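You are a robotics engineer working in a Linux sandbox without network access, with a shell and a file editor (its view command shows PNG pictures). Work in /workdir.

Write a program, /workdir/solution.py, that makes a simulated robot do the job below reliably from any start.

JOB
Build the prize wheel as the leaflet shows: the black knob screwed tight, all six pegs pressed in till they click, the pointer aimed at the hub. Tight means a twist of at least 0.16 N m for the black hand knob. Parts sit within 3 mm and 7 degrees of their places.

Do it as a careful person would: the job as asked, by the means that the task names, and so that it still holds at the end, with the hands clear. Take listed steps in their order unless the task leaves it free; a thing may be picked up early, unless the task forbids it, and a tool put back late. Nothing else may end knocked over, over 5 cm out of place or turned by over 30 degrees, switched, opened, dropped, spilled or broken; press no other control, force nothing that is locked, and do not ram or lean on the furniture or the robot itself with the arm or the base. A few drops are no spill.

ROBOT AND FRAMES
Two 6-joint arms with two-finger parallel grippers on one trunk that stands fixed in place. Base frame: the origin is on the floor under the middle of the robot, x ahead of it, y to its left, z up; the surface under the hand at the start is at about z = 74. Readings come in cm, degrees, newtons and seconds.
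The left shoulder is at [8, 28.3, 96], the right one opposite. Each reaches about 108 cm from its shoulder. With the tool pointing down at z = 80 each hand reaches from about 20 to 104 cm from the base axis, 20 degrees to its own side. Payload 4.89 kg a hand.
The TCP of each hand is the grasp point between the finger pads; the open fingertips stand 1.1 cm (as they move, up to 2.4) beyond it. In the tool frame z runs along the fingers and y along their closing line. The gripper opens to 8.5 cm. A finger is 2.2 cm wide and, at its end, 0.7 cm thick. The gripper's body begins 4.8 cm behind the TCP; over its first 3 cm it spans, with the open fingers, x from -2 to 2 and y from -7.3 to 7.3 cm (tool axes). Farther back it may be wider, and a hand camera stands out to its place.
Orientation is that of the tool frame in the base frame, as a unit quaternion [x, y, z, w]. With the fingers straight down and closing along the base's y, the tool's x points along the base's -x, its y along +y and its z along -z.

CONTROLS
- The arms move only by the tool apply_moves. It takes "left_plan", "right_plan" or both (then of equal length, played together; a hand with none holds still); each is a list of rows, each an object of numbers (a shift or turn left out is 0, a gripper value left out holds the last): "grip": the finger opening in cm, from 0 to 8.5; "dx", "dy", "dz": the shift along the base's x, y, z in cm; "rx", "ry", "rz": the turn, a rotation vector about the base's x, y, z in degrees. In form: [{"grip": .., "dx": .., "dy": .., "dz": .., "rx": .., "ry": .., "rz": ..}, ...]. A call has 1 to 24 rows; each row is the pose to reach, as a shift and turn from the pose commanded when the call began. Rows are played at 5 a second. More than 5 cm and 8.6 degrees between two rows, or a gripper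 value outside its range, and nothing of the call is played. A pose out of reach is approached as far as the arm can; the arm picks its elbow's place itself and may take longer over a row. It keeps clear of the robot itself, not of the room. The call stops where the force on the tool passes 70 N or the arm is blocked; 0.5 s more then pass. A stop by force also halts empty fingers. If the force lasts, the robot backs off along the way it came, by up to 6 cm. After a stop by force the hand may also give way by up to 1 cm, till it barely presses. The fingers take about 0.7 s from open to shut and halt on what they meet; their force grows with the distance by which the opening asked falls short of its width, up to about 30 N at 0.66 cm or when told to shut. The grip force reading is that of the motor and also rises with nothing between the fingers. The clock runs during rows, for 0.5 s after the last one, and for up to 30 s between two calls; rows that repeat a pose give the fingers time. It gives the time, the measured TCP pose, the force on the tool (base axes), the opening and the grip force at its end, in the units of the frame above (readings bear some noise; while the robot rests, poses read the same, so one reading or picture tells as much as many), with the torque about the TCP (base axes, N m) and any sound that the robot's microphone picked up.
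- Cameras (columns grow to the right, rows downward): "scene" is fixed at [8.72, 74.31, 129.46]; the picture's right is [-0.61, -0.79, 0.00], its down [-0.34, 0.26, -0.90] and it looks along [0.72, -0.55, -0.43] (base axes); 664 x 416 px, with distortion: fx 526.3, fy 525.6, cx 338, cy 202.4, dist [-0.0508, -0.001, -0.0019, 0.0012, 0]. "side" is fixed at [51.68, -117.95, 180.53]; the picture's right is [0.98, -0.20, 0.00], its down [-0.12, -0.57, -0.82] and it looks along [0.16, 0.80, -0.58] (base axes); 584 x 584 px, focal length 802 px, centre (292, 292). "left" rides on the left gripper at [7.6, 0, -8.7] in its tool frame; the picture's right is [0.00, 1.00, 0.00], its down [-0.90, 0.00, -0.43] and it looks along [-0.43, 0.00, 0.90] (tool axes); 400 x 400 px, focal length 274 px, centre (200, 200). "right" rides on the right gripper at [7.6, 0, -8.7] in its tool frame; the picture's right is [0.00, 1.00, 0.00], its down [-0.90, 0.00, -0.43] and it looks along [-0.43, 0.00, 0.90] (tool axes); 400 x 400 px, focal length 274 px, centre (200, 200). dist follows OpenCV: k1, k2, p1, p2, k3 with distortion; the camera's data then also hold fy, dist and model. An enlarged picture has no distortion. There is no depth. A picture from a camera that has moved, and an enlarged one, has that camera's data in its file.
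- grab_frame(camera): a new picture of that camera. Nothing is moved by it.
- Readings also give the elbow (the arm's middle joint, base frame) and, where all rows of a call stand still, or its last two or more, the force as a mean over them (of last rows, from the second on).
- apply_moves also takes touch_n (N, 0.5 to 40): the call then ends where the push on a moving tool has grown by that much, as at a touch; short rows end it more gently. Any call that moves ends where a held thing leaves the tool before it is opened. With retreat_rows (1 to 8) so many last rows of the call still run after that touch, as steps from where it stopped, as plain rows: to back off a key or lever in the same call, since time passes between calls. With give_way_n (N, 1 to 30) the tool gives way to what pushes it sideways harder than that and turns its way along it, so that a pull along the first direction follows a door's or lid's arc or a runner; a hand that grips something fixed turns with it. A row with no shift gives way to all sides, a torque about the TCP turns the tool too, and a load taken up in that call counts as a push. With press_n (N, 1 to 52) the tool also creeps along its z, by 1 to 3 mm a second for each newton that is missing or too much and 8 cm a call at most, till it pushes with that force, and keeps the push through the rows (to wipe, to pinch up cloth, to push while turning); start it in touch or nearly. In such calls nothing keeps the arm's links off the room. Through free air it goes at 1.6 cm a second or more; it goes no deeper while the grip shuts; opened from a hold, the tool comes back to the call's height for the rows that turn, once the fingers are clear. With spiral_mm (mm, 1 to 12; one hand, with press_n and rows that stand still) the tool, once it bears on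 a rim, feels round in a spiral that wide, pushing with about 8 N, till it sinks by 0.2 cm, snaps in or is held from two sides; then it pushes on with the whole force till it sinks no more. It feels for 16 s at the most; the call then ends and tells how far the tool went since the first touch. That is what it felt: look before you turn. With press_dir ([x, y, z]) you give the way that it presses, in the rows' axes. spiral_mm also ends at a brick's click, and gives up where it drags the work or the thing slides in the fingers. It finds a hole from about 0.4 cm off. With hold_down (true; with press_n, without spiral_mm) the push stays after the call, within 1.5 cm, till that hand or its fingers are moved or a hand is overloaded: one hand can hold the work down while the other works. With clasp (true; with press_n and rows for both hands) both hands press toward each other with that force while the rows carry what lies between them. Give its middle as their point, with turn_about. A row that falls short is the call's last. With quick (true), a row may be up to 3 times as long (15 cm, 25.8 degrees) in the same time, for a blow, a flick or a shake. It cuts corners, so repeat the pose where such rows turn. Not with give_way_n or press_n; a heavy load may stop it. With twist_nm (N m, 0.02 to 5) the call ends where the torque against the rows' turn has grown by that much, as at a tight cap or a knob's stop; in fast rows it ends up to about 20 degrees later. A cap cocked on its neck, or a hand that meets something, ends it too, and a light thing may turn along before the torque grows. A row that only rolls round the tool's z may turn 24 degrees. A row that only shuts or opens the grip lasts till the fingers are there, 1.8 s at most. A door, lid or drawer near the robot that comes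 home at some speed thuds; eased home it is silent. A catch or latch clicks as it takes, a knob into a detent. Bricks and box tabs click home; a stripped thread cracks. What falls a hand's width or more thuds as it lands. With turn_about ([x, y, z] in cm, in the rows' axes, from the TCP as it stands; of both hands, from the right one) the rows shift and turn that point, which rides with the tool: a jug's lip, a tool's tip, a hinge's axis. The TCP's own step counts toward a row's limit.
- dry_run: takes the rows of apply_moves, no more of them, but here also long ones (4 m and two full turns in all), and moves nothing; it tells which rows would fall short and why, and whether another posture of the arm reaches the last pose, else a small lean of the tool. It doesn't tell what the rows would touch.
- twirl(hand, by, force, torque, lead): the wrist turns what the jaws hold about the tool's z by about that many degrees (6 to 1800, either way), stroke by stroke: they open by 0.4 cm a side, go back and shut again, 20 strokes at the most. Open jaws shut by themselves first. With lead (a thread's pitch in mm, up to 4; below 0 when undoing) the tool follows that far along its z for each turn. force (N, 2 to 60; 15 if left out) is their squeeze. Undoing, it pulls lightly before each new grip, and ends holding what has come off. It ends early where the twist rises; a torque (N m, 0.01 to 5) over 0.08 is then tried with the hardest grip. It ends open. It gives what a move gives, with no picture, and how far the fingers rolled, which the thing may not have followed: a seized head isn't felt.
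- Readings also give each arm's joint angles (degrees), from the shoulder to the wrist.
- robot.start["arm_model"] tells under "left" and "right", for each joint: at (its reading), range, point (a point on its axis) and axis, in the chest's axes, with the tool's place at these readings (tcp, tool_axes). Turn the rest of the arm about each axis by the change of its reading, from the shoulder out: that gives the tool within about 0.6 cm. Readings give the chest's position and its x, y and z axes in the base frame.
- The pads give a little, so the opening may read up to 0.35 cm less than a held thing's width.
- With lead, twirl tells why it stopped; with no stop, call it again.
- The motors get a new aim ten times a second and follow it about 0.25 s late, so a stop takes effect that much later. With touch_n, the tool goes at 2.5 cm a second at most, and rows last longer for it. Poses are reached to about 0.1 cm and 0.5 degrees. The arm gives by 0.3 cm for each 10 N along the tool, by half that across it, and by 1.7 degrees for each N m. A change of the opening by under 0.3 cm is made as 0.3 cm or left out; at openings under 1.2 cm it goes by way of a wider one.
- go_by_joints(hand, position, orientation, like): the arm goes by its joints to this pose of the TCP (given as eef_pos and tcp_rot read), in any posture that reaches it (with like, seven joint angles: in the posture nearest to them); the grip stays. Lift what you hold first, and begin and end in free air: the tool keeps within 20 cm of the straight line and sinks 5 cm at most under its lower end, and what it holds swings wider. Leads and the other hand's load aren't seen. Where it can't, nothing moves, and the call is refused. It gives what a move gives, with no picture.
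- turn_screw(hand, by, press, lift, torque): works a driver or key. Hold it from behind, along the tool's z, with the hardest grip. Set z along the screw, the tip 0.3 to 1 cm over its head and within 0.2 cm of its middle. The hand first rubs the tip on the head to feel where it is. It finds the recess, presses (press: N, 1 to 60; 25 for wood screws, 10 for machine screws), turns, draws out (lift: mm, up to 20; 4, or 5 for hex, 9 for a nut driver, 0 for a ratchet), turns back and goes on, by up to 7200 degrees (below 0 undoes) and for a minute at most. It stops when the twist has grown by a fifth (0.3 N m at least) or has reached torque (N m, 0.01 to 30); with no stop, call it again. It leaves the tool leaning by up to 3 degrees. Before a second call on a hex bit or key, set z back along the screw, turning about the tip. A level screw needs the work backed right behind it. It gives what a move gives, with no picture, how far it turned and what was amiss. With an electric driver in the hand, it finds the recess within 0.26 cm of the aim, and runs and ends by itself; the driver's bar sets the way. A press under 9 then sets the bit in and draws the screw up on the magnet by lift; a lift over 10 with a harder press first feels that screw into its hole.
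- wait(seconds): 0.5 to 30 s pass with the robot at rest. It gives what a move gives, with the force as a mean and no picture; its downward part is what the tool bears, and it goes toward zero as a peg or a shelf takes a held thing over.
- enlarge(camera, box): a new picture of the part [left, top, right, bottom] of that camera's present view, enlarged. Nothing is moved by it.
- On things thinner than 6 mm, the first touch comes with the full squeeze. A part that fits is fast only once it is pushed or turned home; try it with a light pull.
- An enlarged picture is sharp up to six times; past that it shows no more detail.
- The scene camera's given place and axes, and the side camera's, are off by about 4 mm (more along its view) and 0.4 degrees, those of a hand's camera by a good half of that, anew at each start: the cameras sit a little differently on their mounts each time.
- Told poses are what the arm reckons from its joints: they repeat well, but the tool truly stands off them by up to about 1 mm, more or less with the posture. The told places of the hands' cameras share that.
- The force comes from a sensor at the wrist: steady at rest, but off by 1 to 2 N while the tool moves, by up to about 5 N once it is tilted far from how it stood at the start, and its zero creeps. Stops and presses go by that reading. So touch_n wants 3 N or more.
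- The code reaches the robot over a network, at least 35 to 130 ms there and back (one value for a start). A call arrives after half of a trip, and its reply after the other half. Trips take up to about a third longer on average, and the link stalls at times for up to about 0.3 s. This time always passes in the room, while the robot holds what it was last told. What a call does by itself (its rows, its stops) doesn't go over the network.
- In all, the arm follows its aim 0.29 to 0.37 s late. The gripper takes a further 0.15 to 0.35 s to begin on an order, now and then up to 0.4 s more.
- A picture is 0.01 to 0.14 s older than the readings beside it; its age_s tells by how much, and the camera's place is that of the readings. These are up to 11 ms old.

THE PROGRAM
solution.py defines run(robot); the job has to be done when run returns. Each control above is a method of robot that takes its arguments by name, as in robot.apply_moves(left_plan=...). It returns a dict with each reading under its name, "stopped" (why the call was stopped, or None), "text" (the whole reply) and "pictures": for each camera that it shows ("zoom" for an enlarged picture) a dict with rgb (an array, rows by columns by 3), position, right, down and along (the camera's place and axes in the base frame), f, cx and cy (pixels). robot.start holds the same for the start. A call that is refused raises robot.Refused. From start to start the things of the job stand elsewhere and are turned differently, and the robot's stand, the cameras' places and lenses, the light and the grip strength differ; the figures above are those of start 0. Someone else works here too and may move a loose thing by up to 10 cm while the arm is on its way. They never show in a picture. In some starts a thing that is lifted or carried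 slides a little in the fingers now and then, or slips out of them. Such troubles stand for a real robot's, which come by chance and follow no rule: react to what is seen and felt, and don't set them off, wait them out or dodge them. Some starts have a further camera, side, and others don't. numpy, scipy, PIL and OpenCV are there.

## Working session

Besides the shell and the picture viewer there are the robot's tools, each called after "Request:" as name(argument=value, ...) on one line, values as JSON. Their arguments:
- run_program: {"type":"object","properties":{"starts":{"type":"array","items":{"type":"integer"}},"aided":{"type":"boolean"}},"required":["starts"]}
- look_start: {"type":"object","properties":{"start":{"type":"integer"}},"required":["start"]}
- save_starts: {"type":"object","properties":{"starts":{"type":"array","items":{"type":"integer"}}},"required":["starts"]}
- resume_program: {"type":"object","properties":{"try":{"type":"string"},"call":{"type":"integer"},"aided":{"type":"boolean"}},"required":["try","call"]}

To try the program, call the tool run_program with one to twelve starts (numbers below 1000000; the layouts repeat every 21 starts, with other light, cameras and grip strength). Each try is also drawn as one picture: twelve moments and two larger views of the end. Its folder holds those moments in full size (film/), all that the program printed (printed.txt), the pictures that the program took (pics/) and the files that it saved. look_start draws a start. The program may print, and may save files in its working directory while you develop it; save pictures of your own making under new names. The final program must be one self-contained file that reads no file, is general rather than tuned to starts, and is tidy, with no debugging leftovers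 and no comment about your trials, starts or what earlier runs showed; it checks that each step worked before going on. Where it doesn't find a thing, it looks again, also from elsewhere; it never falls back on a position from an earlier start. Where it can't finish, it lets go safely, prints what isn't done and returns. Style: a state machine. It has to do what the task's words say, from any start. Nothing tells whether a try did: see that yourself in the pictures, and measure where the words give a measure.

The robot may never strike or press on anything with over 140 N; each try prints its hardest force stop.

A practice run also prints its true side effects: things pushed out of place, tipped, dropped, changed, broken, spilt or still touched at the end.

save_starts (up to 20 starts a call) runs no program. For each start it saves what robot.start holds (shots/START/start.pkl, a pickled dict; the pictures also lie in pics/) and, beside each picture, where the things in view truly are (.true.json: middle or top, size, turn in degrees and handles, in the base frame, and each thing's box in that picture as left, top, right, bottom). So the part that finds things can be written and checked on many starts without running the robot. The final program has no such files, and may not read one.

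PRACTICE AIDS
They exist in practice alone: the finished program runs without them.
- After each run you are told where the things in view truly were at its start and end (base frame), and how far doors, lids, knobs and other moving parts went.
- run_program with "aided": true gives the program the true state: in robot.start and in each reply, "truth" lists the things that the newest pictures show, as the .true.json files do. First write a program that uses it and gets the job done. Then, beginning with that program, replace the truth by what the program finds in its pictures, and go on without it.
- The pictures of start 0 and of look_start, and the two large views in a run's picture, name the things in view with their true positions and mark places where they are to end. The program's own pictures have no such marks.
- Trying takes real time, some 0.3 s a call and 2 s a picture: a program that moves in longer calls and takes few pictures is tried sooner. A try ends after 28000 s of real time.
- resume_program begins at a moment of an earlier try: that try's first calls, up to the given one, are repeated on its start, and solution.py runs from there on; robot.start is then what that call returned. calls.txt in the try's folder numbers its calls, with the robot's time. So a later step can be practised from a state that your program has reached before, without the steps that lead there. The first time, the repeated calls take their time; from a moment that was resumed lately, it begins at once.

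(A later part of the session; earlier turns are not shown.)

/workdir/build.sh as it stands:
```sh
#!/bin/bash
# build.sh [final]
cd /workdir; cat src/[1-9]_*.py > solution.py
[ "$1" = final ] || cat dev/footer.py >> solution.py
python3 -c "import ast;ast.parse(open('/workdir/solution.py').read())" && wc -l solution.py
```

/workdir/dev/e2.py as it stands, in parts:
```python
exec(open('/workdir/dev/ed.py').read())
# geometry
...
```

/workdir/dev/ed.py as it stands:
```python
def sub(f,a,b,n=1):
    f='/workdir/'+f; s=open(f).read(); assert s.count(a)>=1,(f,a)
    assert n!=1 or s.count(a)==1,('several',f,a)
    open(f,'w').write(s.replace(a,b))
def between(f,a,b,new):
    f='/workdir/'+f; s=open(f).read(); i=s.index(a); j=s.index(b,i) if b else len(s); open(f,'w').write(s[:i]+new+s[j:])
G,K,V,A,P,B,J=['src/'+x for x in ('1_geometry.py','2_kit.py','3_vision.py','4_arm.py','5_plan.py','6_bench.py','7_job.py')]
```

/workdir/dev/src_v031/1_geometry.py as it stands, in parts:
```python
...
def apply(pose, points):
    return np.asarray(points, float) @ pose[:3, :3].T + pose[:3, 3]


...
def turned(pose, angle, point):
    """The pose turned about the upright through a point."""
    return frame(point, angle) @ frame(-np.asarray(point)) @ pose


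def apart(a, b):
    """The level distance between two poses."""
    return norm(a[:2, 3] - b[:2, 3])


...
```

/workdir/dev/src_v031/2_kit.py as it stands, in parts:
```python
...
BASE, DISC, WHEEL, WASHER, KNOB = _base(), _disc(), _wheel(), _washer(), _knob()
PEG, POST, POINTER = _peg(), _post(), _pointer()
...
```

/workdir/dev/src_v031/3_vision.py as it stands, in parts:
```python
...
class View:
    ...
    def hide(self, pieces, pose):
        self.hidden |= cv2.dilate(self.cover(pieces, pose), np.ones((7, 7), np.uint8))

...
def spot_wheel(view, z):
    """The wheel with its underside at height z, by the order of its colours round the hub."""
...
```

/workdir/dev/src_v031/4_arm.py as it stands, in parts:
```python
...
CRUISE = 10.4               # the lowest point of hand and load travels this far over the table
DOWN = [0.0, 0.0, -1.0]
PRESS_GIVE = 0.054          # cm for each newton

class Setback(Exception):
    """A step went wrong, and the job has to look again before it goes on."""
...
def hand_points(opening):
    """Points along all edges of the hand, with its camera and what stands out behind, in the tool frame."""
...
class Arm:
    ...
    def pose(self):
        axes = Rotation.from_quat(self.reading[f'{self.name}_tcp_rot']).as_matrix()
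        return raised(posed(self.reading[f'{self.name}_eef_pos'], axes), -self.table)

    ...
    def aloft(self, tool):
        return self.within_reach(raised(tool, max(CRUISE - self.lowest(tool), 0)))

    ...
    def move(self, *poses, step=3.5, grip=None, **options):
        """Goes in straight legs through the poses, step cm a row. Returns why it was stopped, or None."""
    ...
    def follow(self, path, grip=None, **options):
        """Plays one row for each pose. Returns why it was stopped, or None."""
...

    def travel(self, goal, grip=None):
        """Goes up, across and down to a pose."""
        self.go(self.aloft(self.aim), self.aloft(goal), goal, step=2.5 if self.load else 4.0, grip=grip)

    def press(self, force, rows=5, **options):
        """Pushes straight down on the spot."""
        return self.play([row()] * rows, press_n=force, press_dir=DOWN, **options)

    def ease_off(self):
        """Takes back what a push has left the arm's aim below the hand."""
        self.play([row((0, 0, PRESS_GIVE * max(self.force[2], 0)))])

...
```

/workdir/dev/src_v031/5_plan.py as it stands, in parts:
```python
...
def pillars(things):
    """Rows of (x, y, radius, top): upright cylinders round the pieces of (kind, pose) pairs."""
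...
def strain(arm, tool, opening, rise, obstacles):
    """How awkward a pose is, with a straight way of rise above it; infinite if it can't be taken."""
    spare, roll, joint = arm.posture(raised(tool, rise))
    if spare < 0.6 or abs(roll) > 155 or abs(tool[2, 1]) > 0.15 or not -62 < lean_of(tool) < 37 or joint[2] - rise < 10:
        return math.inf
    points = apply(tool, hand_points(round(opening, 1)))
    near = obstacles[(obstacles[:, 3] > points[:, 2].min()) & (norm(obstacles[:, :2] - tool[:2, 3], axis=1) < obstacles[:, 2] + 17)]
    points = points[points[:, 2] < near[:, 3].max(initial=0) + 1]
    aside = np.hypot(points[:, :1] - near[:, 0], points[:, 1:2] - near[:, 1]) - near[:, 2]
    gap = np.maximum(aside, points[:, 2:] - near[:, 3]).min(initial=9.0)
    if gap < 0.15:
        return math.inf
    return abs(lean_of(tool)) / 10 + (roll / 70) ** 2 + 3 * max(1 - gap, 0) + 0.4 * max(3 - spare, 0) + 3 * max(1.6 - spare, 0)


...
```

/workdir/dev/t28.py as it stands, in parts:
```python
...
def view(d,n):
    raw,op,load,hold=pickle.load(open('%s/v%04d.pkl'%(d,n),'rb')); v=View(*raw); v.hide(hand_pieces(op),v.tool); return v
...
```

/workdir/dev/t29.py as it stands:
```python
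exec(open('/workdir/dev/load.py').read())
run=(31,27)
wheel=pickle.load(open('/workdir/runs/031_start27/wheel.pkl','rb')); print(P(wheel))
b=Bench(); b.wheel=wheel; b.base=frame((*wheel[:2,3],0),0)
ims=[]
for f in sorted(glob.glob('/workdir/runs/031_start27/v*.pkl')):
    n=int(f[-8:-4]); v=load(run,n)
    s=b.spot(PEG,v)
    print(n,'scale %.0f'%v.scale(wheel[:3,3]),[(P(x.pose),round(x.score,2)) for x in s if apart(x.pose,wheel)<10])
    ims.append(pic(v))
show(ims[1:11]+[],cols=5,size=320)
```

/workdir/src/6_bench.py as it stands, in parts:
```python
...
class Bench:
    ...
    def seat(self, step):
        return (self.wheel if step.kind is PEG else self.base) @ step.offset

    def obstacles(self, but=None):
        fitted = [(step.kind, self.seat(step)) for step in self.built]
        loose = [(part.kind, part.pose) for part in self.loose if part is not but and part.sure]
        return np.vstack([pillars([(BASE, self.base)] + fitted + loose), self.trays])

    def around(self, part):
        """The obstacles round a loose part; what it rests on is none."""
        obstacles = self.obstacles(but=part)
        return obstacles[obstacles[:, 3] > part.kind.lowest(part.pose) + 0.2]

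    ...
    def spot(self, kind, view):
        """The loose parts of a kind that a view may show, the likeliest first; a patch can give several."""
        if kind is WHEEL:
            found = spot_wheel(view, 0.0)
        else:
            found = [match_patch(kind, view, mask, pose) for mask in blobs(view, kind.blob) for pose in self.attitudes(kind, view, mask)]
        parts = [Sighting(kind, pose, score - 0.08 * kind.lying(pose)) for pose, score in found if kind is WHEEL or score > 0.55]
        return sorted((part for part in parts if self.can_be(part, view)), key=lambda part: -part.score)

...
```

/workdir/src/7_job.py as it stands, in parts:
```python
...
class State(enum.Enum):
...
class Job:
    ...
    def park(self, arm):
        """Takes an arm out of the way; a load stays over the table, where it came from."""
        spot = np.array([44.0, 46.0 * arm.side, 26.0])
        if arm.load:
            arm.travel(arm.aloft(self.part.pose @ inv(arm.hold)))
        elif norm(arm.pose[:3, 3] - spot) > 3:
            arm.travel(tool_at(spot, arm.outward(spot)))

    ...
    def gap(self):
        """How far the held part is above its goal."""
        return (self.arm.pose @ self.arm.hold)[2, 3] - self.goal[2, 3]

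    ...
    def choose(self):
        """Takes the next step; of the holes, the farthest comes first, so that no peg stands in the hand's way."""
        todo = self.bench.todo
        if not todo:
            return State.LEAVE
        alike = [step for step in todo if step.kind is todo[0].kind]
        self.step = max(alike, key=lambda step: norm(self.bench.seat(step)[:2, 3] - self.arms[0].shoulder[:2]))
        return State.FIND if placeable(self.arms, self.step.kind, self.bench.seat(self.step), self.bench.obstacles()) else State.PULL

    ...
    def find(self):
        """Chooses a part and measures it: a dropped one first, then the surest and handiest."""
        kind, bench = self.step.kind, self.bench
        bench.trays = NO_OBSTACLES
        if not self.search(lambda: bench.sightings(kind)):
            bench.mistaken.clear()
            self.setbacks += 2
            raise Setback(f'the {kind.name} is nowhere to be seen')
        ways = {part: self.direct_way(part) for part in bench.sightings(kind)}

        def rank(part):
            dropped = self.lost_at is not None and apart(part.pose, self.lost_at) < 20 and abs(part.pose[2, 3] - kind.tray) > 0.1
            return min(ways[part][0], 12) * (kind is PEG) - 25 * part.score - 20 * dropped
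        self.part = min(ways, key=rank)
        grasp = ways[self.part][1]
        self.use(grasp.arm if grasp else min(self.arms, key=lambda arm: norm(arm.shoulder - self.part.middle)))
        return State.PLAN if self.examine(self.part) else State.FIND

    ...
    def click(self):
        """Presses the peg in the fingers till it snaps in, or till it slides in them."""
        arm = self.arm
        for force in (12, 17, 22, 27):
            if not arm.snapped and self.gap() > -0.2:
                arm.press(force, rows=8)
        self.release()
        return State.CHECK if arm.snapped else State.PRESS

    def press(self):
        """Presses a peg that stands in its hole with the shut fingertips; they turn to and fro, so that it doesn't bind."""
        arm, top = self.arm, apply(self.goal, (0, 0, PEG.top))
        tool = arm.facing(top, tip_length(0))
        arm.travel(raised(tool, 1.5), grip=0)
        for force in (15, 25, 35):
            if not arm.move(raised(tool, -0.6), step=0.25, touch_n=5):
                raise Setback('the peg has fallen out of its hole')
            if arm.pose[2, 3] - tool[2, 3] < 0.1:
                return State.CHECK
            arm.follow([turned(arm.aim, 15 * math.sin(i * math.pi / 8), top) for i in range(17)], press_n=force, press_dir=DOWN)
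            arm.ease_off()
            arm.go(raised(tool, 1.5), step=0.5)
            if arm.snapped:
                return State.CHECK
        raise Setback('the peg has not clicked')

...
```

```bash
cd /workdir && grep -n "" runs/032_start31/log.txt | sed -n '/#441 /,/#500 /p' | cut -c1-260 | head -150
```

```text
628:   #441 t904 l  [78.06 21.69 13.07 y-92.3 l30.1] F[0.3 0.  1. ] T[0.05, 0.0, -0.02] o3.33  
629:DROP peg at [78.12 21.6 ]
630:   #442 t905 l  [78.06 21.70 13.08 y-92.1 l30.1] F[ 0.1 -0.2  0.9] T[0.07, -0.02, -0.01] o0.00  
631:aim: the peg slipped out of the fingers
632:== recover peg  cpu 74
633:   #443 t906 l {'touch_n': 7} [78.06 21.70 13.08 y-92.1 l30.1] F[ 0.4 -0.1  0.9] T[0.06, 0.0, -0.02] o0.00  
634:   #444 t909 l  [78.08 21.65 22.96 y-5.5 l-0.1] F[ 0.3 -0.5 -0.6] T[0.06, 0.04, -0.01] o8.48  
635:   #446 t912 l  [83.97 13.92 21.97 y-10.7 l0.0] F[ 0.  -0.3  0. ] T[0.04, 0.0, -0.01] o8.48  
636:      fit v447 painted q0.99 [-0.04  0.07  0.   -0.   -0.    0.  ]
637:        -> [81.51 13.62 2.80 y8.8 t0.0]
638:      fit v447 off_cloth q1.00 [-0.05  0.08  0.    0.   -0.    0.17]
639:        -> [81.51 13.58 0.00 y6.9 t0.0]
640:      fit v447 off_cloth q1.00 [-0.05  0.08  0.    0.   -0.   -1.1 ]
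641:        -> [81.51 13.58 0.00 y6.9 t0.0]
642:   #448 t916 l  [81.47 13.56 18.80 y58.8 l-0.1] F[ 0.1 -0.4 -0.1] T[0.05, 0.0, 0.01] o8.48  
643:== choose peg  cpu 76
644:== find peg  cpu 76
645:   #453 t920 l  [82.98 28.60 12.96 y70.7 l-0.1] F[ 0.1 -0.7  0. ] T[0.09, -0.01, 0.01] o8.48  
646:   #455 t922 l  [76.37 30.84 13.03 y70.7 l0.0] F[ 0.5 -0.7 -0.1] T[0.08, 0.07, -0.01] o8.48  
647:      measure v454 peg 3 guesses -> [79.89 30.58 0.65 y-105.7 t90.0] q0.88
648:   chose [79.89 30.58 0.65 y-105.7 t90.0] 1.00 of ['91,16,2.7:0.53', '86,7,4.5:0.53', '64,-11,0.6:1.00', '80,31,0.7:1.00']
649:== plan peg  cpu 77
650:   grasp left [79.25 28.32 2.59 y74.3 l30.0] 4.9 True False
651:== pick peg  cpu 77
652:   #458 t926 l  [79.52 29.46 12.75 y0.6 l-0.2] F[-0.1 -0.2 -0.1] T[0.01, 0.0, -0.02] o2.56  
653:      fit v459 white q0.91 [ 0.    0.02 -0.    0.   -0.    0.02]
654:        -> [79.89 30.60 0.65 y-105.7 t90.0]
655:   #460 t930 l  [79.22 28.31 5.76 y74.1 l29.9] F[-0.2 -1.   0.1] T[0.09, 0.01, 0.0] o2.56  
656:   #461 t931 l  [79.24 28.32 4.25 y74.1 l29.8] F[-0.1 -1.  -0.2] T[0.12, -0.01, 0.01] o2.56  
657:   #462 t932 l {'touch_n': 8} [79.27 28.32 2.64 y74.1 l29.9] F[-0.3 -0.8  1.7] T[0.13, -0.01, -0.01] o2.56  
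658:   #463 t934 l  [79.24 28.28 2.67 y74.1 l29.9] F[-0.6 -0.8  3. ] T[0.12, 0.01, 0.0] o1.25  
659:   #464 t936 l  [79.24 28.29 4.26 y74.1 l29.9] F[-0.4 -1.1 -0.6] T[0.13, -0.03, -0.03] o1.25  
660:== aim peg  cpu 78
661:   #465 t941 l  [83.61 37.00 16.00 y69.3 l-54.8] F[0.2 2.1 1.6] T[-0.01, -0.09, 0.08] o1.25  
662:   #466 t942 l  [83.81 37.54 16.22 y68.8 l-60.3] F[0.2 2.  1.5] T[0.05, -0.09, 0.08] o1.25  
663:      fit v467 dark q1.00 [-0.05 -0.04  0.   -0.    0.   -0.  ]
664:        -> [76.83 19.34 3.80 y8.7 t0.0]
665:== insert peg  cpu 78
666:   #468 t946 l  [77.57 21.17 8.04 y68.8 l-60.3] F[0.6 2.1 1.9] T[0.07, -0.08, 0.05] o1.25  
667:   #469 t948 l {'touch_n': 5} [77.55 21.17 6.98 y68.8 l-60.3] F[0.4 2.2 3.7] T[0.04, -0.08, 0.06] o1.25 STOP stopped in row 7 (left hand): touch 
668:      gap 0.79
669:   #470 t950 l {'press_n': 6} [77.60 21.18 6.97 y68.7 l-60.2] F[0.1 2.5 7.6] T[0.03, -0.06, 0.04] o1.25  
670:      gap 0.77
671:   #471 t967 l {'press_n': 10, 'spiral_mm': 4} [77.61 21.35 6.67 y70.0 l-60.6] F[-0.2 -0.4  8.6] T[-0.13, -0.08, 0.08] o1.25  ['the left tool went since the first touch: [0.02, 0.14, -0.29]']
672:      gap 0.49
673:== click peg  cpu 78
674:   #472 t969 l {'press_n': 12} [77.66 21.41 6.68 y70.1 l-60.6] F[ 2.1 -0.4 10.8] T[-0.19, -0.11, 0.11] o1.25  
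675:      gap 0.49
676:   #473 t971 l {'press_n': 17} [77.76 21.47 6.64 y70.2 l-60.7] F[ 1.1  0.3 16. ] T[-0.23, -0.1, 0.15] o1.25  
677:      gap 0.46
678:   #474 t974 l {'press_n': 22} [77.75 21.49 6.36 y70.2 l-60.7] F[ 0.2  2.  20.7] T[-0.22, -0.06, 0.15] o1.25  
679:      gap 0.18
680:   #475 t976 l {'press_n': 27} [77.76 21.48 5.98 y70.2 l-60.9] F[-0.4  2.8 24.6] T[-0.35, -0.02, 0.13] o1.25  
681:   #476 t978 l  [77.79 21.51 6.07 y70.1 l-60.9] F[0.4 2.3 2. ] T[0.07, -0.12, 0.09] o1.82  
682:   #477 t980 l  [77.62 21.41 7.67 y70.2 l-60.3] F[0.1 1.9 1.4] T[0.02, -0.09, 0.1] o1.82  
683:== press peg  cpu 78
684:   #478 t984 l  [76.76 19.29 9.75 y-7.0 l0.4] F[-0.3  0.  -0.2] T[-0.02, -0.04, 0.0] o0.00  
685:   #479 t987 l {'touch_n': 5} [76.78 19.29 7.73 y-7.0 l0.3] F[ 0.4  0.  -0.3] T[-0.03, 0.04, 0.02] o0.00  
686:press: the peg has fallen out of its hole
687:== recover peg  cpu 78
688:   #480 t990 l {'touch_n': 7} [76.74 19.28 12.66 y-7.0 l0.3] F[ 0.2 -0.3 -0.4] T[0.03, 0.03, 0.0] o0.00  
689:   #481 t991 l  [76.73 19.27 22.99 y-7.0 l0.3] F[ 0.3  0.  -0.6] T[-0.01, 0.03, -0.01] o8.51  
690:   #483 t992 l  [83.92 13.82 21.93 y-10.2 l-0.2] F[-0.3  0.2 -0.3] T[-0.05, -0.08, 0.01] o8.51  
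691:      fit v484 painted q1.00 [ 0.04 -0.08  0.   -0.   -0.    0.  ]
692:        -> [81.55 13.53 2.80 y8.8 t0.0]
693:      fit v484 off_cloth q1.00 [ 0.03 -0.02  0.    0.   -0.   -0.08]
694:        -> [81.54 13.57 0.00 y6.8 t0.0]
695:      fit v484 off_cloth q1.00 [ 0.03 -0.02  0.    0.   -0.   -1.18]
696:        -> [81.54 13.57 0.00 y6.8 t0.0]
697:   #485 t996 l  [81.56 13.47 18.79 y-80.9 l-0.0] F[ 0.  -0.2 -0.5] T[0.03, 0.0, 0.01] o8.51  
698:== choose peg  cpu 80
699:== pull peg  cpu 80
700:   #490 t1001 l  [84.06 13.86 21.97 y-10.4 l0.0] F[-0.3  0.1 -0.4] T[-0.03, -0.04, -0.01] o8.51  
701:      fit v491 painted q1.00 [ 0.01  0.03  0.   -0.   -0.   -0.  ]
702:        -> [81.56 13.56 2.80 y7.2 t0.0]
703:      fit v491 off_cloth q1.00 [ 0.    0.03  0.    0.   -0.    0.04]
704:        -> [81.55 13.59 0.00 y6.9 t0.0]
705:      fit v491 off_cloth q1.00 [ 0.    0.03  0.    0.   -0.   -1.14]
706:        -> [81.55 13.59 0.00 y6.9 t0.0]
707:   #492 t1003 l  [81.47 13.55 12.04 y6.9 l0.1] F[ 0.  -0.3 -0.2] T[0.06, 0.0, 0.01] o4.64  
708:   #493 t1005 l {'touch_n': 8} [81.55 13.58 9.42 y6.9 l0.1] F[ 0.1 -0.3  0.2] T[0.02, 0.01, 0.01] o4.64  
709:   #494 t1007 l  [81.55 13.58 9.45 y6.9 l0.1] F[0.2 0.  0.8] T[0.03, 0.02, 0.0] o3.49  
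710:   #495 t1010 l {'touch_n': 18} [80.07 16.02 9.45 y6.8 l0.2] F[ 1.7 -3.3 -0.1] T[0.04, -0.07, -0.05] o3.49  
711:   #496 t1011 l  [80.03 16.21 9.43 y6.8 l0.2] F[ 0.1 -0.4  0.1] T[0.05, -0.01, 0.01] o4.64  
712:pull: the seat of the peg was out of reach
713:== recover peg  cpu 80
714:   #497 t1013 l {'touch_n': 7} [80.01 16.19 12.73 y6.8 l0.2] F[-0.1 -0.1 -0.4] T[0.01, -0.04, -0.01] o4.64  
715:   #498 t1015 l  [79.99 16.13 23.01 y-9.3 l0.1] F[-0.1 -0.3 -0.2] T[0.02, -0.03, -0.02] o8.51  
716:   #500 t1016 l  [84.00 13.92 21.93 y-10.3 l0.1] F[ 0.3 -0.4  0.1] T[0.02, 0.05, 0.0] o8.51  
```

View /workdir/runs/032_start31/film.png

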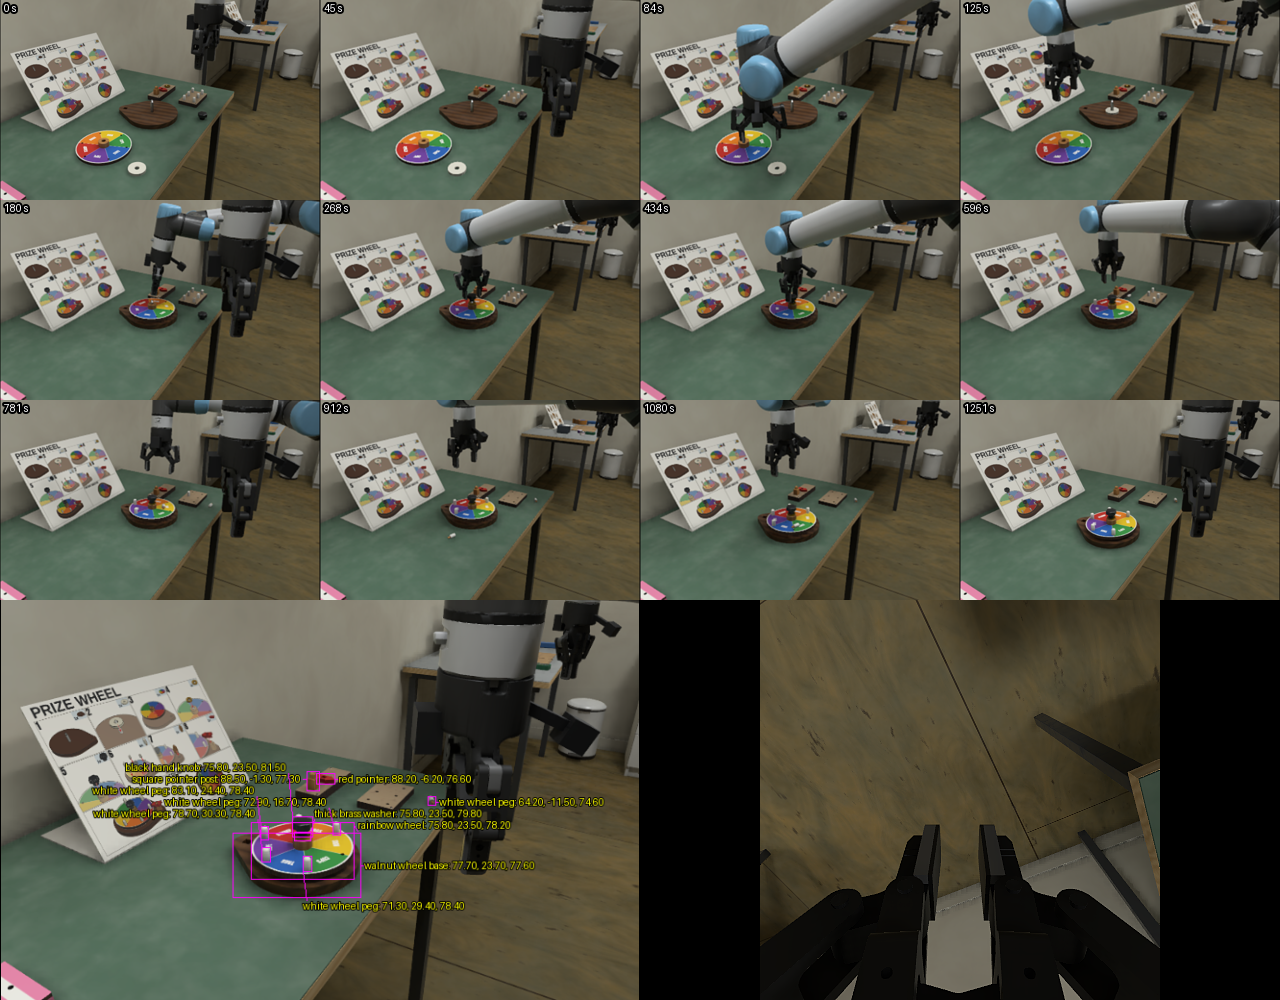

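```bash
cd /workdir && grep -n "" runs/032_start31/log.txt | sed -n '/#560 /,/#628 /p' | grep -v "fit v\|  -> " | cut -c1-420 | head -90; grep -n "" runs/032_start31/log.txt | tail -22 | cut -c1-300
```

```text
818:   #560 t1096 l  [78.52 23.44 21.97 y-3.8 l0.2] F[-0.1 -0.3 -0.2] T[0.02, -0.04, 0.0] o8.51  
825:   #562 t1100 l  [75.72 23.50 18.77 y-74.1 l0.3] F[ 0.2 -0.4 -0.1] T[0.04, 0.04, 0.0] o8.51  
826:== choose peg  cpu 94
827:== find peg  cpu 94
828:   #567 t1103 l  [68.10 26.22 16.81 y-71.4 l0.3] F[ 0.2 -0.2 -0.4] T[0.01, 0.01, 0.0] o8.51  
829:   #569 t1104 l  [74.63 28.51 16.74 y-71.4 l0.3] F[-0.3  0.5 -0.4] T[-0.07, -0.04, 0.0] o8.51  
830:      measure v568 peg 3 guesses -> [71.88 28.46 4.45 y-108.9 t90.0] q0.88
831:   chose [71.88 28.46 4.45 y-108.9 t90.0] 1.00 of ['64,-11,0.6:1.00', '81,13,0.7:0.56', '72,12,0.7:0.53', '72,28,4.5:1.00']
832:== plan peg  cpu 95
833:   #572 t1110 l  [63.98 4.93 22.98 y-21.3 l-0.2] F[-0.3 -0.1  0. ] T[0.01, -0.03, 0.01] o8.51  
834:   grasp left [71.67 27.85 6.19 y-18.9 l0.0] 3.6 False [64.69 11.44 0.66 y-78.9 t90.0]
835:== pick peg  cpu 100
836:   #574 t1117 l  [71.58 27.37 14.41 y-1.0 l-0.2] F[-0.6 -0.7 -0.4] T[0.08, -0.08, -0.01] o4.29  
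839:   #576 t1119 l  [71.68 27.81 9.49 y-18.8 l-0.2] F[-0.3 -0.3 -0.4] T[0.05, -0.05, -0.03] o4.29  
840:   #577 t1120 l  [71.69 27.84 7.96 y-18.8 l-0.2] F[-0.1  0.2  0.2] T[-0.03, -0.03, 0.02] o4.29  
841:   #578 t1122 l {'touch_n': 8} [71.73 27.79 6.14 y-18.8 l-0.2] F[-0.2 -0.4  0.1] T[0.03, -0.01, 0.01] o4.29  
842:   #579 t1123 l  [71.74 27.79 6.16 y-18.8 l-0.2] F[-0.1 -0.4  0.2] T[0.04, -0.01, 0.01] o3.07  
843:   #580 t1125 l  [71.71 27.81 7.89 y-18.8 l-0.2] F[ 0.1 -0.5 -0.6] T[0.03, 0.0, 0.0] o3.07  
844:== set_down peg  cpu 100
845:   #581 t1129 l  [64.89 10.82 4.75 y11.0 l-0.1] F[-0.5  0.  -0.1] T[-0.03, -0.08, 0.0] o3.07  
846:   #582 t1132 l {'touch_n': 5} [64.87 10.79 2.37 y11.5 l0.0] F[-0.6  0.   2.6] T[-0.02, -0.02, 0.01] o3.07  
847:   #583 t1133 l  [64.87 10.81 2.31 y11.5 l-0.1] F[-1.2  0.2  1.4] T[-0.04, -0.08, 0.01] o3.65  
848:   #584 t1134 l  [64.86 10.78 4.78 y11.5 l0.0] F[-0.2 -0.1 -0.5] T[-0.01, -0.05, -0.01] o3.65  
849:== find peg  cpu 100
850:   #585 t1138 l  [68.09 11.67 12.98 y113.4 l-0.1] F[-0.9 -0.7 -0.2] T[0.08, -0.13, 0.0] o8.51  
851:   #587 t1140 l  [61.65 8.88 12.95 y113.3 l-0.1] F[-0.1  0.  -0.1] T[-0.01, -0.04, 0.01] o8.51  
852:      measure v586 peg 3 guesses -> [65.49 11.62 0.66 y-78.5 t90.0] q0.88
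853:   chose [65.49 11.62 0.66 y-78.5 t90.0] 1.00 of ['64,-11,0.6:1.00', '81,13,0.7:0.56', '65,12,0.7:1.00']
854:== plan peg  cpu 102
855:   grasp left [66.07 8.78 2.05 y-78.5 l-60.0] 6.2 True False
856:== pick peg  cpu 102
857:   #590 t1146 l  [65.76 10.52 12.72 y-16.3 l-0.1] F[-0.7  0.   0. ] T[-0.02, -0.1, 0.01] o2.53  
860:   #592 t1150 l  [66.07 8.76 5.22 y-78.6 l-60.0] F[-0.8  1.   0.5] T[-0.17, -0.02, -0.05] o2.53  
861:   #593 t1151 l  [66.07 8.77 3.73 y-78.6 l-60.0] F[-1.   1.   0.4] T[-0.15, -0.01, -0.08] o2.53  
862:   #594 t1153 l {'touch_n': 8} [66.06 8.76 2.17 y-78.7 l-60.0] F[-1.6  1.2  4. ] T[-0.08, -0.03, -0.08] o2.53  
863:   #595 t1154 l  [66.08 8.69 2.21 y-78.7 l-60.2] F[-2.1  0.6  7.1] T[-0.06, 0.0, -0.1] o1.28  
864:   #596 t1156 l  [65.99 8.77 3.71 y-78.6 l-60.1] F[-0.7  0.7 -0.1] T[-0.05, -0.02, -0.07] o1.28  
865:== aim peg  cpu 102
866:   #597 t1161 l  [66.35 21.58 13.68 y-23.5 l-2.5] F[-0.5 -0.2 -0.1] T[0.01, -0.1, 0.0] o1.28  
867:   #598 t1164 l  [66.47 28.73 12.44 y7.5 l29.9] F[-0.2 -1.3  0.5] T[0.13, 0.05, 0.07] o1.28  
870:== insert peg  cpu 102
871:   #600 t1166 l  [69.68 29.16 8.62 y7.5 l29.9] F[ 0.  -1.2  0.8] T[0.15, 0.07, 0.07] o1.28  
872:   #601 t1168 l {'touch_n': 5} [69.73 29.15 7.25 y7.5 l29.9] F[ 0.  -1.7  1.1] T[0.1, -0.02, 0.05] o1.28 STOP stopped in row 8 (left hand): touch 
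873:      gap 0.49
874:== click peg  cpu 102
875:   #602 t1170 l {'press_n': 12} [69.77 29.13 6.98 y7.7 l30.5] F[ 0.2 -0.7 11. ] T[0.19, -0.12, 0.11] o1.25  
876:      gap 0.23
877:   #603 t1172 l {'press_n': 17} [69.76 29.16 6.55 y7.5 l30.8] F[ 0.7 -2.4 16.2] T[0.16, -0.22, 0.08] o1.25  ['heard: snap']
878:   #604 t1175 l  [69.75 29.16 6.62 y7.5 l30.9] F[-0.2 -1.   0.6] T[0.1, 0.06, 0.06] o1.82  
879:   #605 t1176 l  [69.76 29.17 8.14 y7.5 l29.7] F[-0.2 -1.4 -0.3] T[0.16, -0.05, 0.07] o1.82  
880:== check peg  cpu 102
881:   #606 t1179 l  [78.21 23.78 22.01 y-4.0 l-0.2] F[-0.4 -0.2 -0.4] T[0.0, -0.04, -0.01] o8.48  
888:== choose peg  cpu 102
889:== find peg  cpu 102
890:   #608 t1183 l  [43.97 46.01 25.99 y26.5 l-0.0] F[ 0.3 -0.2  0. ] T[0.02, 0.03, -0.01] o8.48  
891:   #609 t1187 r  [65.36 -15.20 12.93 y15.3 l0.0] F[ 0.2 -0.6  0. ] T[0.09, 0.01, 0.01] o8.51  
892:   #611 t1188 r  [63.47 -8.51 12.90 y15.6 l0.0] F[ 0.5 -0.8  0.9] T[0.13, 0.05, 0.01] o8.51  
893:      measure v610 peg 2 guesses -> [63.86 -10.92 0.65 y-59.6 t90.0] q0.92
894:   chose [63.86 -10.92 0.65 y-59.6 t90.0] 1.00 of ['81,13,0.7:0.56', '64,-11,0.7:1.00']
895:== plan peg  cpu 103
896:   grasp right [65.05 -12.94 2.59 y120.4 l30.0] 7.7 True False
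897:== pick peg  cpu 103
898:   #614 t1191 r  [64.43 -11.92 12.73 y15.7 l0.2] F[ 0.2 -0.5  0.5] T[0.08, 0.02, 0.02] o2.56  
901:   #616 t1196 r  [65.06 -12.92 5.73 y120.5 l30.2] F[-0.3 -0.6 -0.7] T[0.11, -0.01, 0.01] o2.56  
902:   #617 t1197 r  [65.06 -12.94 4.28 y120.5 l30.2] F[-0.1 -0.9 -0.5] T[0.17, 0.01, 0.03] o2.56  
903:   #618 t1198 r {'touch_n': 8} [65.09 -12.93 2.64 y120.7 l30.2] F[-0.4 -1.1  1.2] T[0.2, -0.03, 0.01] o2.56  
904:   #619 t1200 r  [65.10 -12.94 2.67 y120.7 l30.2] F[-0.1 -1.2  1.2] T[0.18, -0.04, -0.03] o1.25  
905:   #620 t1202 r  [65.03 -12.96 4.28 y120.7 l30.2] F[-0.2 -1.  -0.6] T[0.15, 0.01, -0.02] o1.25  
906:== aim peg  cpu 103
907:   #621 t1206 r  [59.78 9.46 13.60 y131.8 l-16.6] F[0.8 0.  1.3] T[0.05, 0.12, -0.03] o1.25  
908:   #622 t1210 r  [56.15 24.90 13.93 y139.3 l-48.2] F[ 0.3 -0.6  1.7] T[0.15, 0.12, -0.03] o1.25  ['right hand out of reach, approached as far as the arm can: row 12 (row 12: the arm would meet the other arm; short by 1.4 cm and 3.0 degrees)']
909:aim: the right arm was stopped on its way
910:== recover peg  cpu 103
911:   #623 t1210 r {'touch_n': 7} [56.15 24.88 13.93 y139.2 l-48.1] F[ 0.6 -0.7  2.1] T[0.19, 0.15, -0.03] o1.25  
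912:   #624 t1211 r  [56.15 24.88 13.93 y139.2 l-48.1] F[ 0.4 -0.5  1.9] T[0.15, 0.14, -0.04] o1.25  ['right hand out of reach, approached as far as the arm can: row 1 (row 1: the arm would meet the other arm; short by 0.8 cm and 5.0 degrees)']
913:recover: the right arm was stopped on its way
914:== recover peg  cpu 104
915:   #625 t1212 r {'touch_n': 7} [56.16 24.88 14.04 y139.2 l-48.1] F[ 0.7 -0.5  1.9] T[0.15, 0.17, -0.05] o1.25  
916:   #626 t1213 r  [56.15 24.87 14.03 y139.2 l-48.1] F[ 0.6 -0.6  2. ] T[0.16, 0.17, -0.05] o1.25  ['right hand out of reach, approached as far as the arm can: row 1 (row 1: the arm would meet the other arm; short by 0.8 cm and 5.0 degrees)']
917:recover: the right arm was stopped on its way
918:== recover peg  cpu 104
919:   #627 t1214 r {'touch_n': 7} [56.15 24.87 14.03 y139.2 l-48.1] F[ 0.9 -0.7  2.2] T[0.18, 0.21, -0.05] o1.25  
920:   #628 t1215 r  [56.15 24.87 14.03 y139.2 l-48.1] F[ 0.8 -0.6  1.8] T[0.15, 0.17, -0.07] o1.25  ['right hand out of reach, approached as far as the arm can: row 1 (row 1: the arm would meet the other arm; short by 0.8 cm and 5.0 degrees)']
945:recover: the right arm was stopped on its way
946:== recover peg  cpu 104
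947:   #641 t1226 r {'touch_n': 7} [56.15 24.87 14.03 y139.2 l-48.1] F[ 0.6 -0.7  2.1] T[0.18, 0.18, -0.04] o1.25  
948:   #642 t1227 r  [56.15 24.87 14.03 y139.2 l-48.1] F[ 0.8 -0.5  2.1] T[0.17, 0.2, -0.05] o1.25  ['right hand out of reach, approached as far as the arm can: row 1 (row 1: the arm would meet the other arm; short by 0.8 cm and 5.0 degrees)']
949:recover: the right arm was stopped on its way
950:== recover peg  cpu 104
951:   #643 t1228 r {'touch_n': 7} [56.15 24.88 14.03 y139.2 l-48.1] F[ 0.7 -0.4  2. ] T[0.15, 0.18, -0.06] o1.25  
952:   #644 t1228 r  [56.15 24.87 14.03 y139.2 l-48.1] F[ 0.8 -0.5  2. ] T[0.16, 0.19, -0.07] o1.25  ['right hand out of reach, approached as far as the arm can: row 1 (row 1: the arm would meet the other arm; short by 0.8 cm and 5.0 degrees)']
953:recover: the right arm was stopped on its way
954:== recover peg  cpu 104
955:   #645 t1229 r {'touch_n': 7} [56.15 24.87 14.03 y139.2 l-48.1] F[ 0.6 -0.5  1.8] T[0.15, 0.15, -0.05] o1.25  
956:   #646 t1230 r  [56.15 24.87 14.03 y139.2 l-48.1] F[ 0.7 -0.4  1.8] T[0.14, 0.17, -0.07] o1.25  ['right hand out of reach, approached as far as the arm can: row 1 (row 1: the arm would meet the other arm; short by 0.8 cm and 5.0 degrees)']
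957:recover: the right arm was stopped on its way
958:== leave peg  cpu 104
959:   #647 t1235 r  [62.74 -3.16 13.31 y125.9 l10.0] F[0.  0.1 0.2] T[-0.01, 0.01, 0.0] o1.25  
960:   #648 t1238 r  [65.09 -12.96 5.08 y120.5 l29.9] F[-0.1 -1.1 -0.3] T[0.18, 0.0, 0.0] o1.25  
961:   #649 t1240 r {'touch_n': 5} [65.13 -12.97 2.70 y120.6 l30.0] F[ 0.  -1.   0.4] T[0.18, 0.05, 0.03] o1.25  
962:   #650 t1241 r  [65.16 -12.98 2.67 y120.5 l30.0] F[ 0.9 -0.6  1.8] T[0.18, 0.06, 0.02] o1.82  
963:   #651 t1243 r  [65.08 -12.91 5.13 y120.6 l30.0] F[-0.1 -1.  -0.5] T[0.17, 0.02, -0.03] o1.82  
964:   #652 t1247 r  [52.83 -32.21 20.57 y35.3 l12.6] F[-0.2 -0.5 -0.1] T[0.07, -0.01, 0.02] o1.82  
965:   #653 t1251 r  [43.93 -46.02 26.00 y-26.7 l-0.2] F[ 0.2 -0.5  0.1] T[0.08, 0.04, -0.01] o1.82  
966:not done: peg, post, pointer
```

```bash
cd /workdir && grep -n "" runs/032_start28/log.txt | sed -n '/#350 /,/#380 /p' | grep -v "fit v\|  -> " | cut -c1-460 | head -60
```

```text
533:   #350 t732 r  [62.27 -12.69 12.94 y-53.5 l0.0] F[ 0.5 -0.8  0.1] T[0.1, 0.06, -0.02] o8.53  
534:   #352 t734 r  [67.88 -8.51 12.96 y-53.5 l0.0] F[-0.4 -0.7 -0.3] T[0.09, -0.07, -0.02] o8.53  
535:      measure v351 peg 3 guesses -> [64.20 -9.84 0.65 y-30.1 t90.0] q0.93
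536:   chose [64.20 -9.84 0.65 y-30.1 t90.0] 1.00 of ['85,53,1.6:0.58', '87,57,2.2:0.57', '64,-10,0.7:1.00']
537:== plan peg  cpu 37
538:   grasp right [66.23 -11.02 2.59 y149.9 l30.0] 7.3 True False
539:== pick peg  cpu 37
540:   #355 t738 r  [65.21 -10.40 12.72 y16.4 l0.1] F[ 0.2 -0.1  0.6] T[0.03, 0.02, -0.03] o2.48  
543:   #357 t743 r  [66.23 -11.02 9.32 y150.2 l29.9] F[1.4 0.2 1.7] T[-0.09, 0.07, 0.06] o2.48  
544:   #358 t744 r  [66.21 -11.05 5.74 y150.2 l30.1] F[0.9 0.9 1.9] T[-0.17, -0.02, 0.07] o2.48  
545:   #359 t746 r  [66.24 -11.01 4.24 y150.1 l29.9] F[0.9 1.  1.2] T[-0.17, 0.0, 0.08] o2.48  
546:   #360 t747 r {'touch_n': 8} [66.22 -11.04 2.64 y150.1 l30.0] F[0.  0.3 3.6] T[-0.07, 0.01, 0.04] o2.48  
547:   #361 t749 r  [66.30 -11.00 2.67 y150.2 l29.8] F[0.7 0.6 4.4] T[-0.09, -0.01, 0.03] o1.27  
548:   #362 t751 r  [66.22 -11.01 4.33 y150.2 l29.8] F[0.8 0.3 0.8] T[-0.06, 0.03, 0.02] o1.27  
549:== aim peg  cpu 38
550:   #363 t756 r  [61.58 8.46 16.27 y134.4 l-25.7] F[ 0.2 -1.  -0.7] T[0.09, -0.02, 0.02] o1.27  
551:   #364 t758 r  [59.16 18.11 17.82 y126.6 l-53.4] F[ 1.2 -1.8 -1.9] T[-0.06, -0.02, -0.01] o1.27  ['right hand out of reach, approached as far as the arm can: row 9 (row 9: the arm would meet the other arm; short by 1.3 cm and 4.0 degrees)']
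552:aim: the right arm was stopped on its way
553:== recover peg  cpu 38
554:   #365 t759 r {'touch_n': 7} [59.17 18.09 17.84 y126.5 l-53.2] F[ 1.1 -1.9 -1.6] T[-0.03, -0.01, 0.0] o1.27  
555:   #366 t764 r  [73.75 3.68 20.84 y50.0 l-15.2] F[ 0.2 -0.4  0.6] T[0.05, 0.02, -0.03] o1.27  
556:   #367 t766 r  [80.34 -1.66 22.03 y19.5 l0.0] F[ 0.9 -0.4  0.1] T[0.07, 0.13, 0.0] o1.27  
563:== set_down peg  cpu 38
564:   #369 t771 r  [69.55 -8.83 15.13 y120.1 l23.1] F[0.6 0.  0.5] T[-0.01, 0.05, 0.02] o1.27  
565:   #370 t774 r  [66.27 -10.98 5.10 y150.3 l30.1] F[0.8 0.1 1.2] T[-0.03, 0.0, 0.04] o1.24  
566:   #371 t776 r {'touch_n': 5} [66.27 -11.06 2.67 y150.3 l30.1] F[0.8 0.2 1.6] T[-0.05, 0.02, 0.04] o1.24  
567:   #372 t778 r  [66.26 -11.06 2.66 y150.3 l30.1] F[0.4 0.3 0.8] T[-0.05, -0.02, 0.04] o1.84  
568:   #373 t779 r  [66.26 -11.03 5.12 y150.3 l30.1] F[0.9 1.  0.9] T[-0.15, 0.01, 0.07] o1.84  
569:== find peg  cpu 38
570:   #374 t784 r  [66.20 -13.62 13.06 y23.5 l1.5] F[ 0.3 -0.5 -0.1] T[0.08, 0.05, -0.03] o8.53  
571:   #375 t785 r  [66.15 -13.80 13.05 y16.4 l-0.1] F[0.2 0.7 0.3] T[-0.1, 0.03, -0.03] o8.53  
572:   #377 t787 r  [64.20 -7.07 12.99 y16.6 l-0.1] F[ 0.5 -0.4  0.2] T[0.05, 0.07, -0.03] o8.53  
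573:      measure v376 peg 2 guesses -> [64.18 -9.85 0.65 y-30.3 t90.0] q0.94
574:   chose [64.18 -9.85 0.65 y-30.3 t90.0] 1.00 of ['85,53,1.6:0.58', '87,57,2.2:0.57', '79,-7,4.5:0.51', '64,-10,0.7:1.00']
575:== plan peg  cpu 40
576:   grasp right [66.21 -11.03 2.59 y149.7 l30.0] 7.3 True False
577:== pick peg  cpu 40
578:   #380 t790 r  [65.21 -10.41 12.77 y16.6 l0.1] F[ 0.5 -0.2  0.1] T[0.01, 0.05, -0.02] o2.48  
```

```bash
cd /workdir && cat > /tmp/e.py <<'EOF'
exec(open('/workdir/dev/ed.py').read())
sub(A,"DOWN = [0.0, 0.0, -1.0]\n","PARKING = np.array([44.0, 46.0, 26.0])      # for the left hand, and mirrored for the right\nDOWN = [0.0, 0.0, -1.0]\n")
between(A,'    def travel(self, goal, grip=None):','    def press(self','''    def travel(self, goal, grip=None):
        """Goes up, across and down to a pose. An arm that is stopped turns back, so as not to be caught there."""
        start = self.aloft(self.aim)
        if self.move(start, self.aloft(goal), goal, step=2.5 if self.load else 4.0, grip=grip):
            self.move(self.aloft(self.aim), start, touch_n=10)
            raise Setback(f'the {self.name} arm could not get through')

''')
sub(A,'''    def ease_off(self):''','''    def wring(self, axis, angle, force):
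        """Pushes down and turns to and fro about the upright through a point, so that what is pushed doesn't bind."""
        self.follow([turned(self.aim, angle * math.sin(i * math.pi / 6), axis) for i in range(13)], press_n=force, press_dir=DOWN)

    def ease_off(self):''')
sub(P,'''        return math.inf
    points = apply(tool, hand_points(round(opening, 1)))''','''        return math.inf
    if norm((joint - PARKING * (1, -arm.side, 1))[:2]) < 30:
        return math.inf
    points = apply(tool, hand_points(round(opening, 1)))''')
sub(J,"spot = np.array([44.0, 46.0 * arm.side, 26.0])","spot = PARKING * (1, arm.side, 1)")
between(B,'    def obstacles(self, but=None):','    def around(','''    def fixtures(self):
        return pillars([(BASE, self.base)] + [(step.kind, self.seat(step)) for step in self.built])

    def obstacles(self, but=None):
        loose = pillars((part.kind, part.pose) for part in self.loose if part is not but and part.sure)
        return np.vstack([self.fixtures(), loose, self.trays])

''')
sub(J,"self.bench.seat(self.step), self.bench.obstacles()) else State.PULL","self.bench.seat(self.step), self.bench.fixtures()) else State.PULL")
sub(B,'''        if kind is WHEEL:
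            found = spot_wheel(view, 0.0)
''','''        for step in self.built:
            if step.kind is kind:
                view.hide(kind.solid, self.seat(step))
        if kind is WHEEL:
            found = spot_wheel(view, 0.0)
''')
sub(J,'''            return min(ways[part][0], 12) * (kind is PEG) - 25 * part.score - 20 * dropped''','''            in_the_way = part.sure and apart(part.pose, bench.base) < 11
            return min(ways[part][0], 12) * (kind is PEG) - 25 * part.score - 20 * dropped - 40 * in_the_way''')
sub(J,'''"""Chooses a part and measures it: a dropped one first, then the surest and handiest."""''','''"""Chooses a part and measures it: first one that is in the way or was dropped, then the surest and handiest."""''')
sub(J,'''        for force in (12, 17, 22, 27):
            if not arm.snapped and self.gap() > -0.2:
                arm.press(force, rows=8)''','''        for force in (12, 15, 20, 27):
            if not arm.snapped and self.gap() > -0.2:
                arm.wring((arm.pose @ arm.hold)[:3, 3], 6, force)''')
sub(J,"            arm.follow([turned(arm.aim, 15 * math.sin(i * math.pi / 8), top) for i in range(17)], press_n=force, press_dir=DOWN)\n","            arm.wring(top, 15, force)\n")
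sub(J,'"""Presses a peg that stands in its hole with the shut fingertips; they turn to and fro, so that it doesn\'t bind."""','"""Presses a peg that stands in its hole with the shut fingertips."""')
EOF
python3 /tmp/e.py && ./build.sh && python3 dev/t29.py | cut -c1-200 | head -8
```

```text
1842 solution.py
[79.80 9.38 2.80 y-69.3 t0.0]
2 scale 10 [('[86.97 8.21 4.70 y0.0 t0.0]', np.float64(0.71)), ('[82.34 2.45 4.70 y0.0 t0.0]', np.float64(0.69)), ('[86.66 7.78 4.45 y20.0 t90.0]', np.float64(0.53)), ('[82.20 2.95 4.46 y-60.0 t90.0]'
4 scale 11 [('[86.76 8.23 4.70 y0.0 t0.0]', np.float64(0.7)), ('[88.46 7.56 4.46 y150.0 t90.0]', np.float64(0.56)), ('[82.33 2.47 4.70 y0.0 t0.0]', np.float64(0.55))]
5 scale 34 [('[86.61 8.29 4.70 y0.0 t0.0]', np.float64(0.83)), ('[83.63 14.66 4.46 y-180.0 t90.0]', np.float64(0.77)), ('[86.56 8.27 4.46 y-10.0 t90.0]', np.float64(0.7)), ('[82.04 14.47 4.70 y0.0 t0.
6 scale 31 [('[83.72 14.64 4.46 y-180.0 t90.0]', np.float64(0.82)), ('[82.12 14.45 4.70 y0.0 t0.0]', np.float64(0.74))]
7 scale 31 []
8 scale 34 [('[86.60 8.30 4.70 y0.0 t0.0]', np.float64(0.83)), ('[86.55 8.29 4.46 y-10.0 t90.0]', np.float64(0.71)), ('[82.28 2.56 4.70 y0.0 t0.0]', np.float64(0.6))]
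10 scale 11 [('[87.01 7.70 4.70 y0.0 t0.0]', np.float64(0.74)), ('[86.85 7.47 4.46 y30.0 t90.0]', np.float64(0.59))]
```

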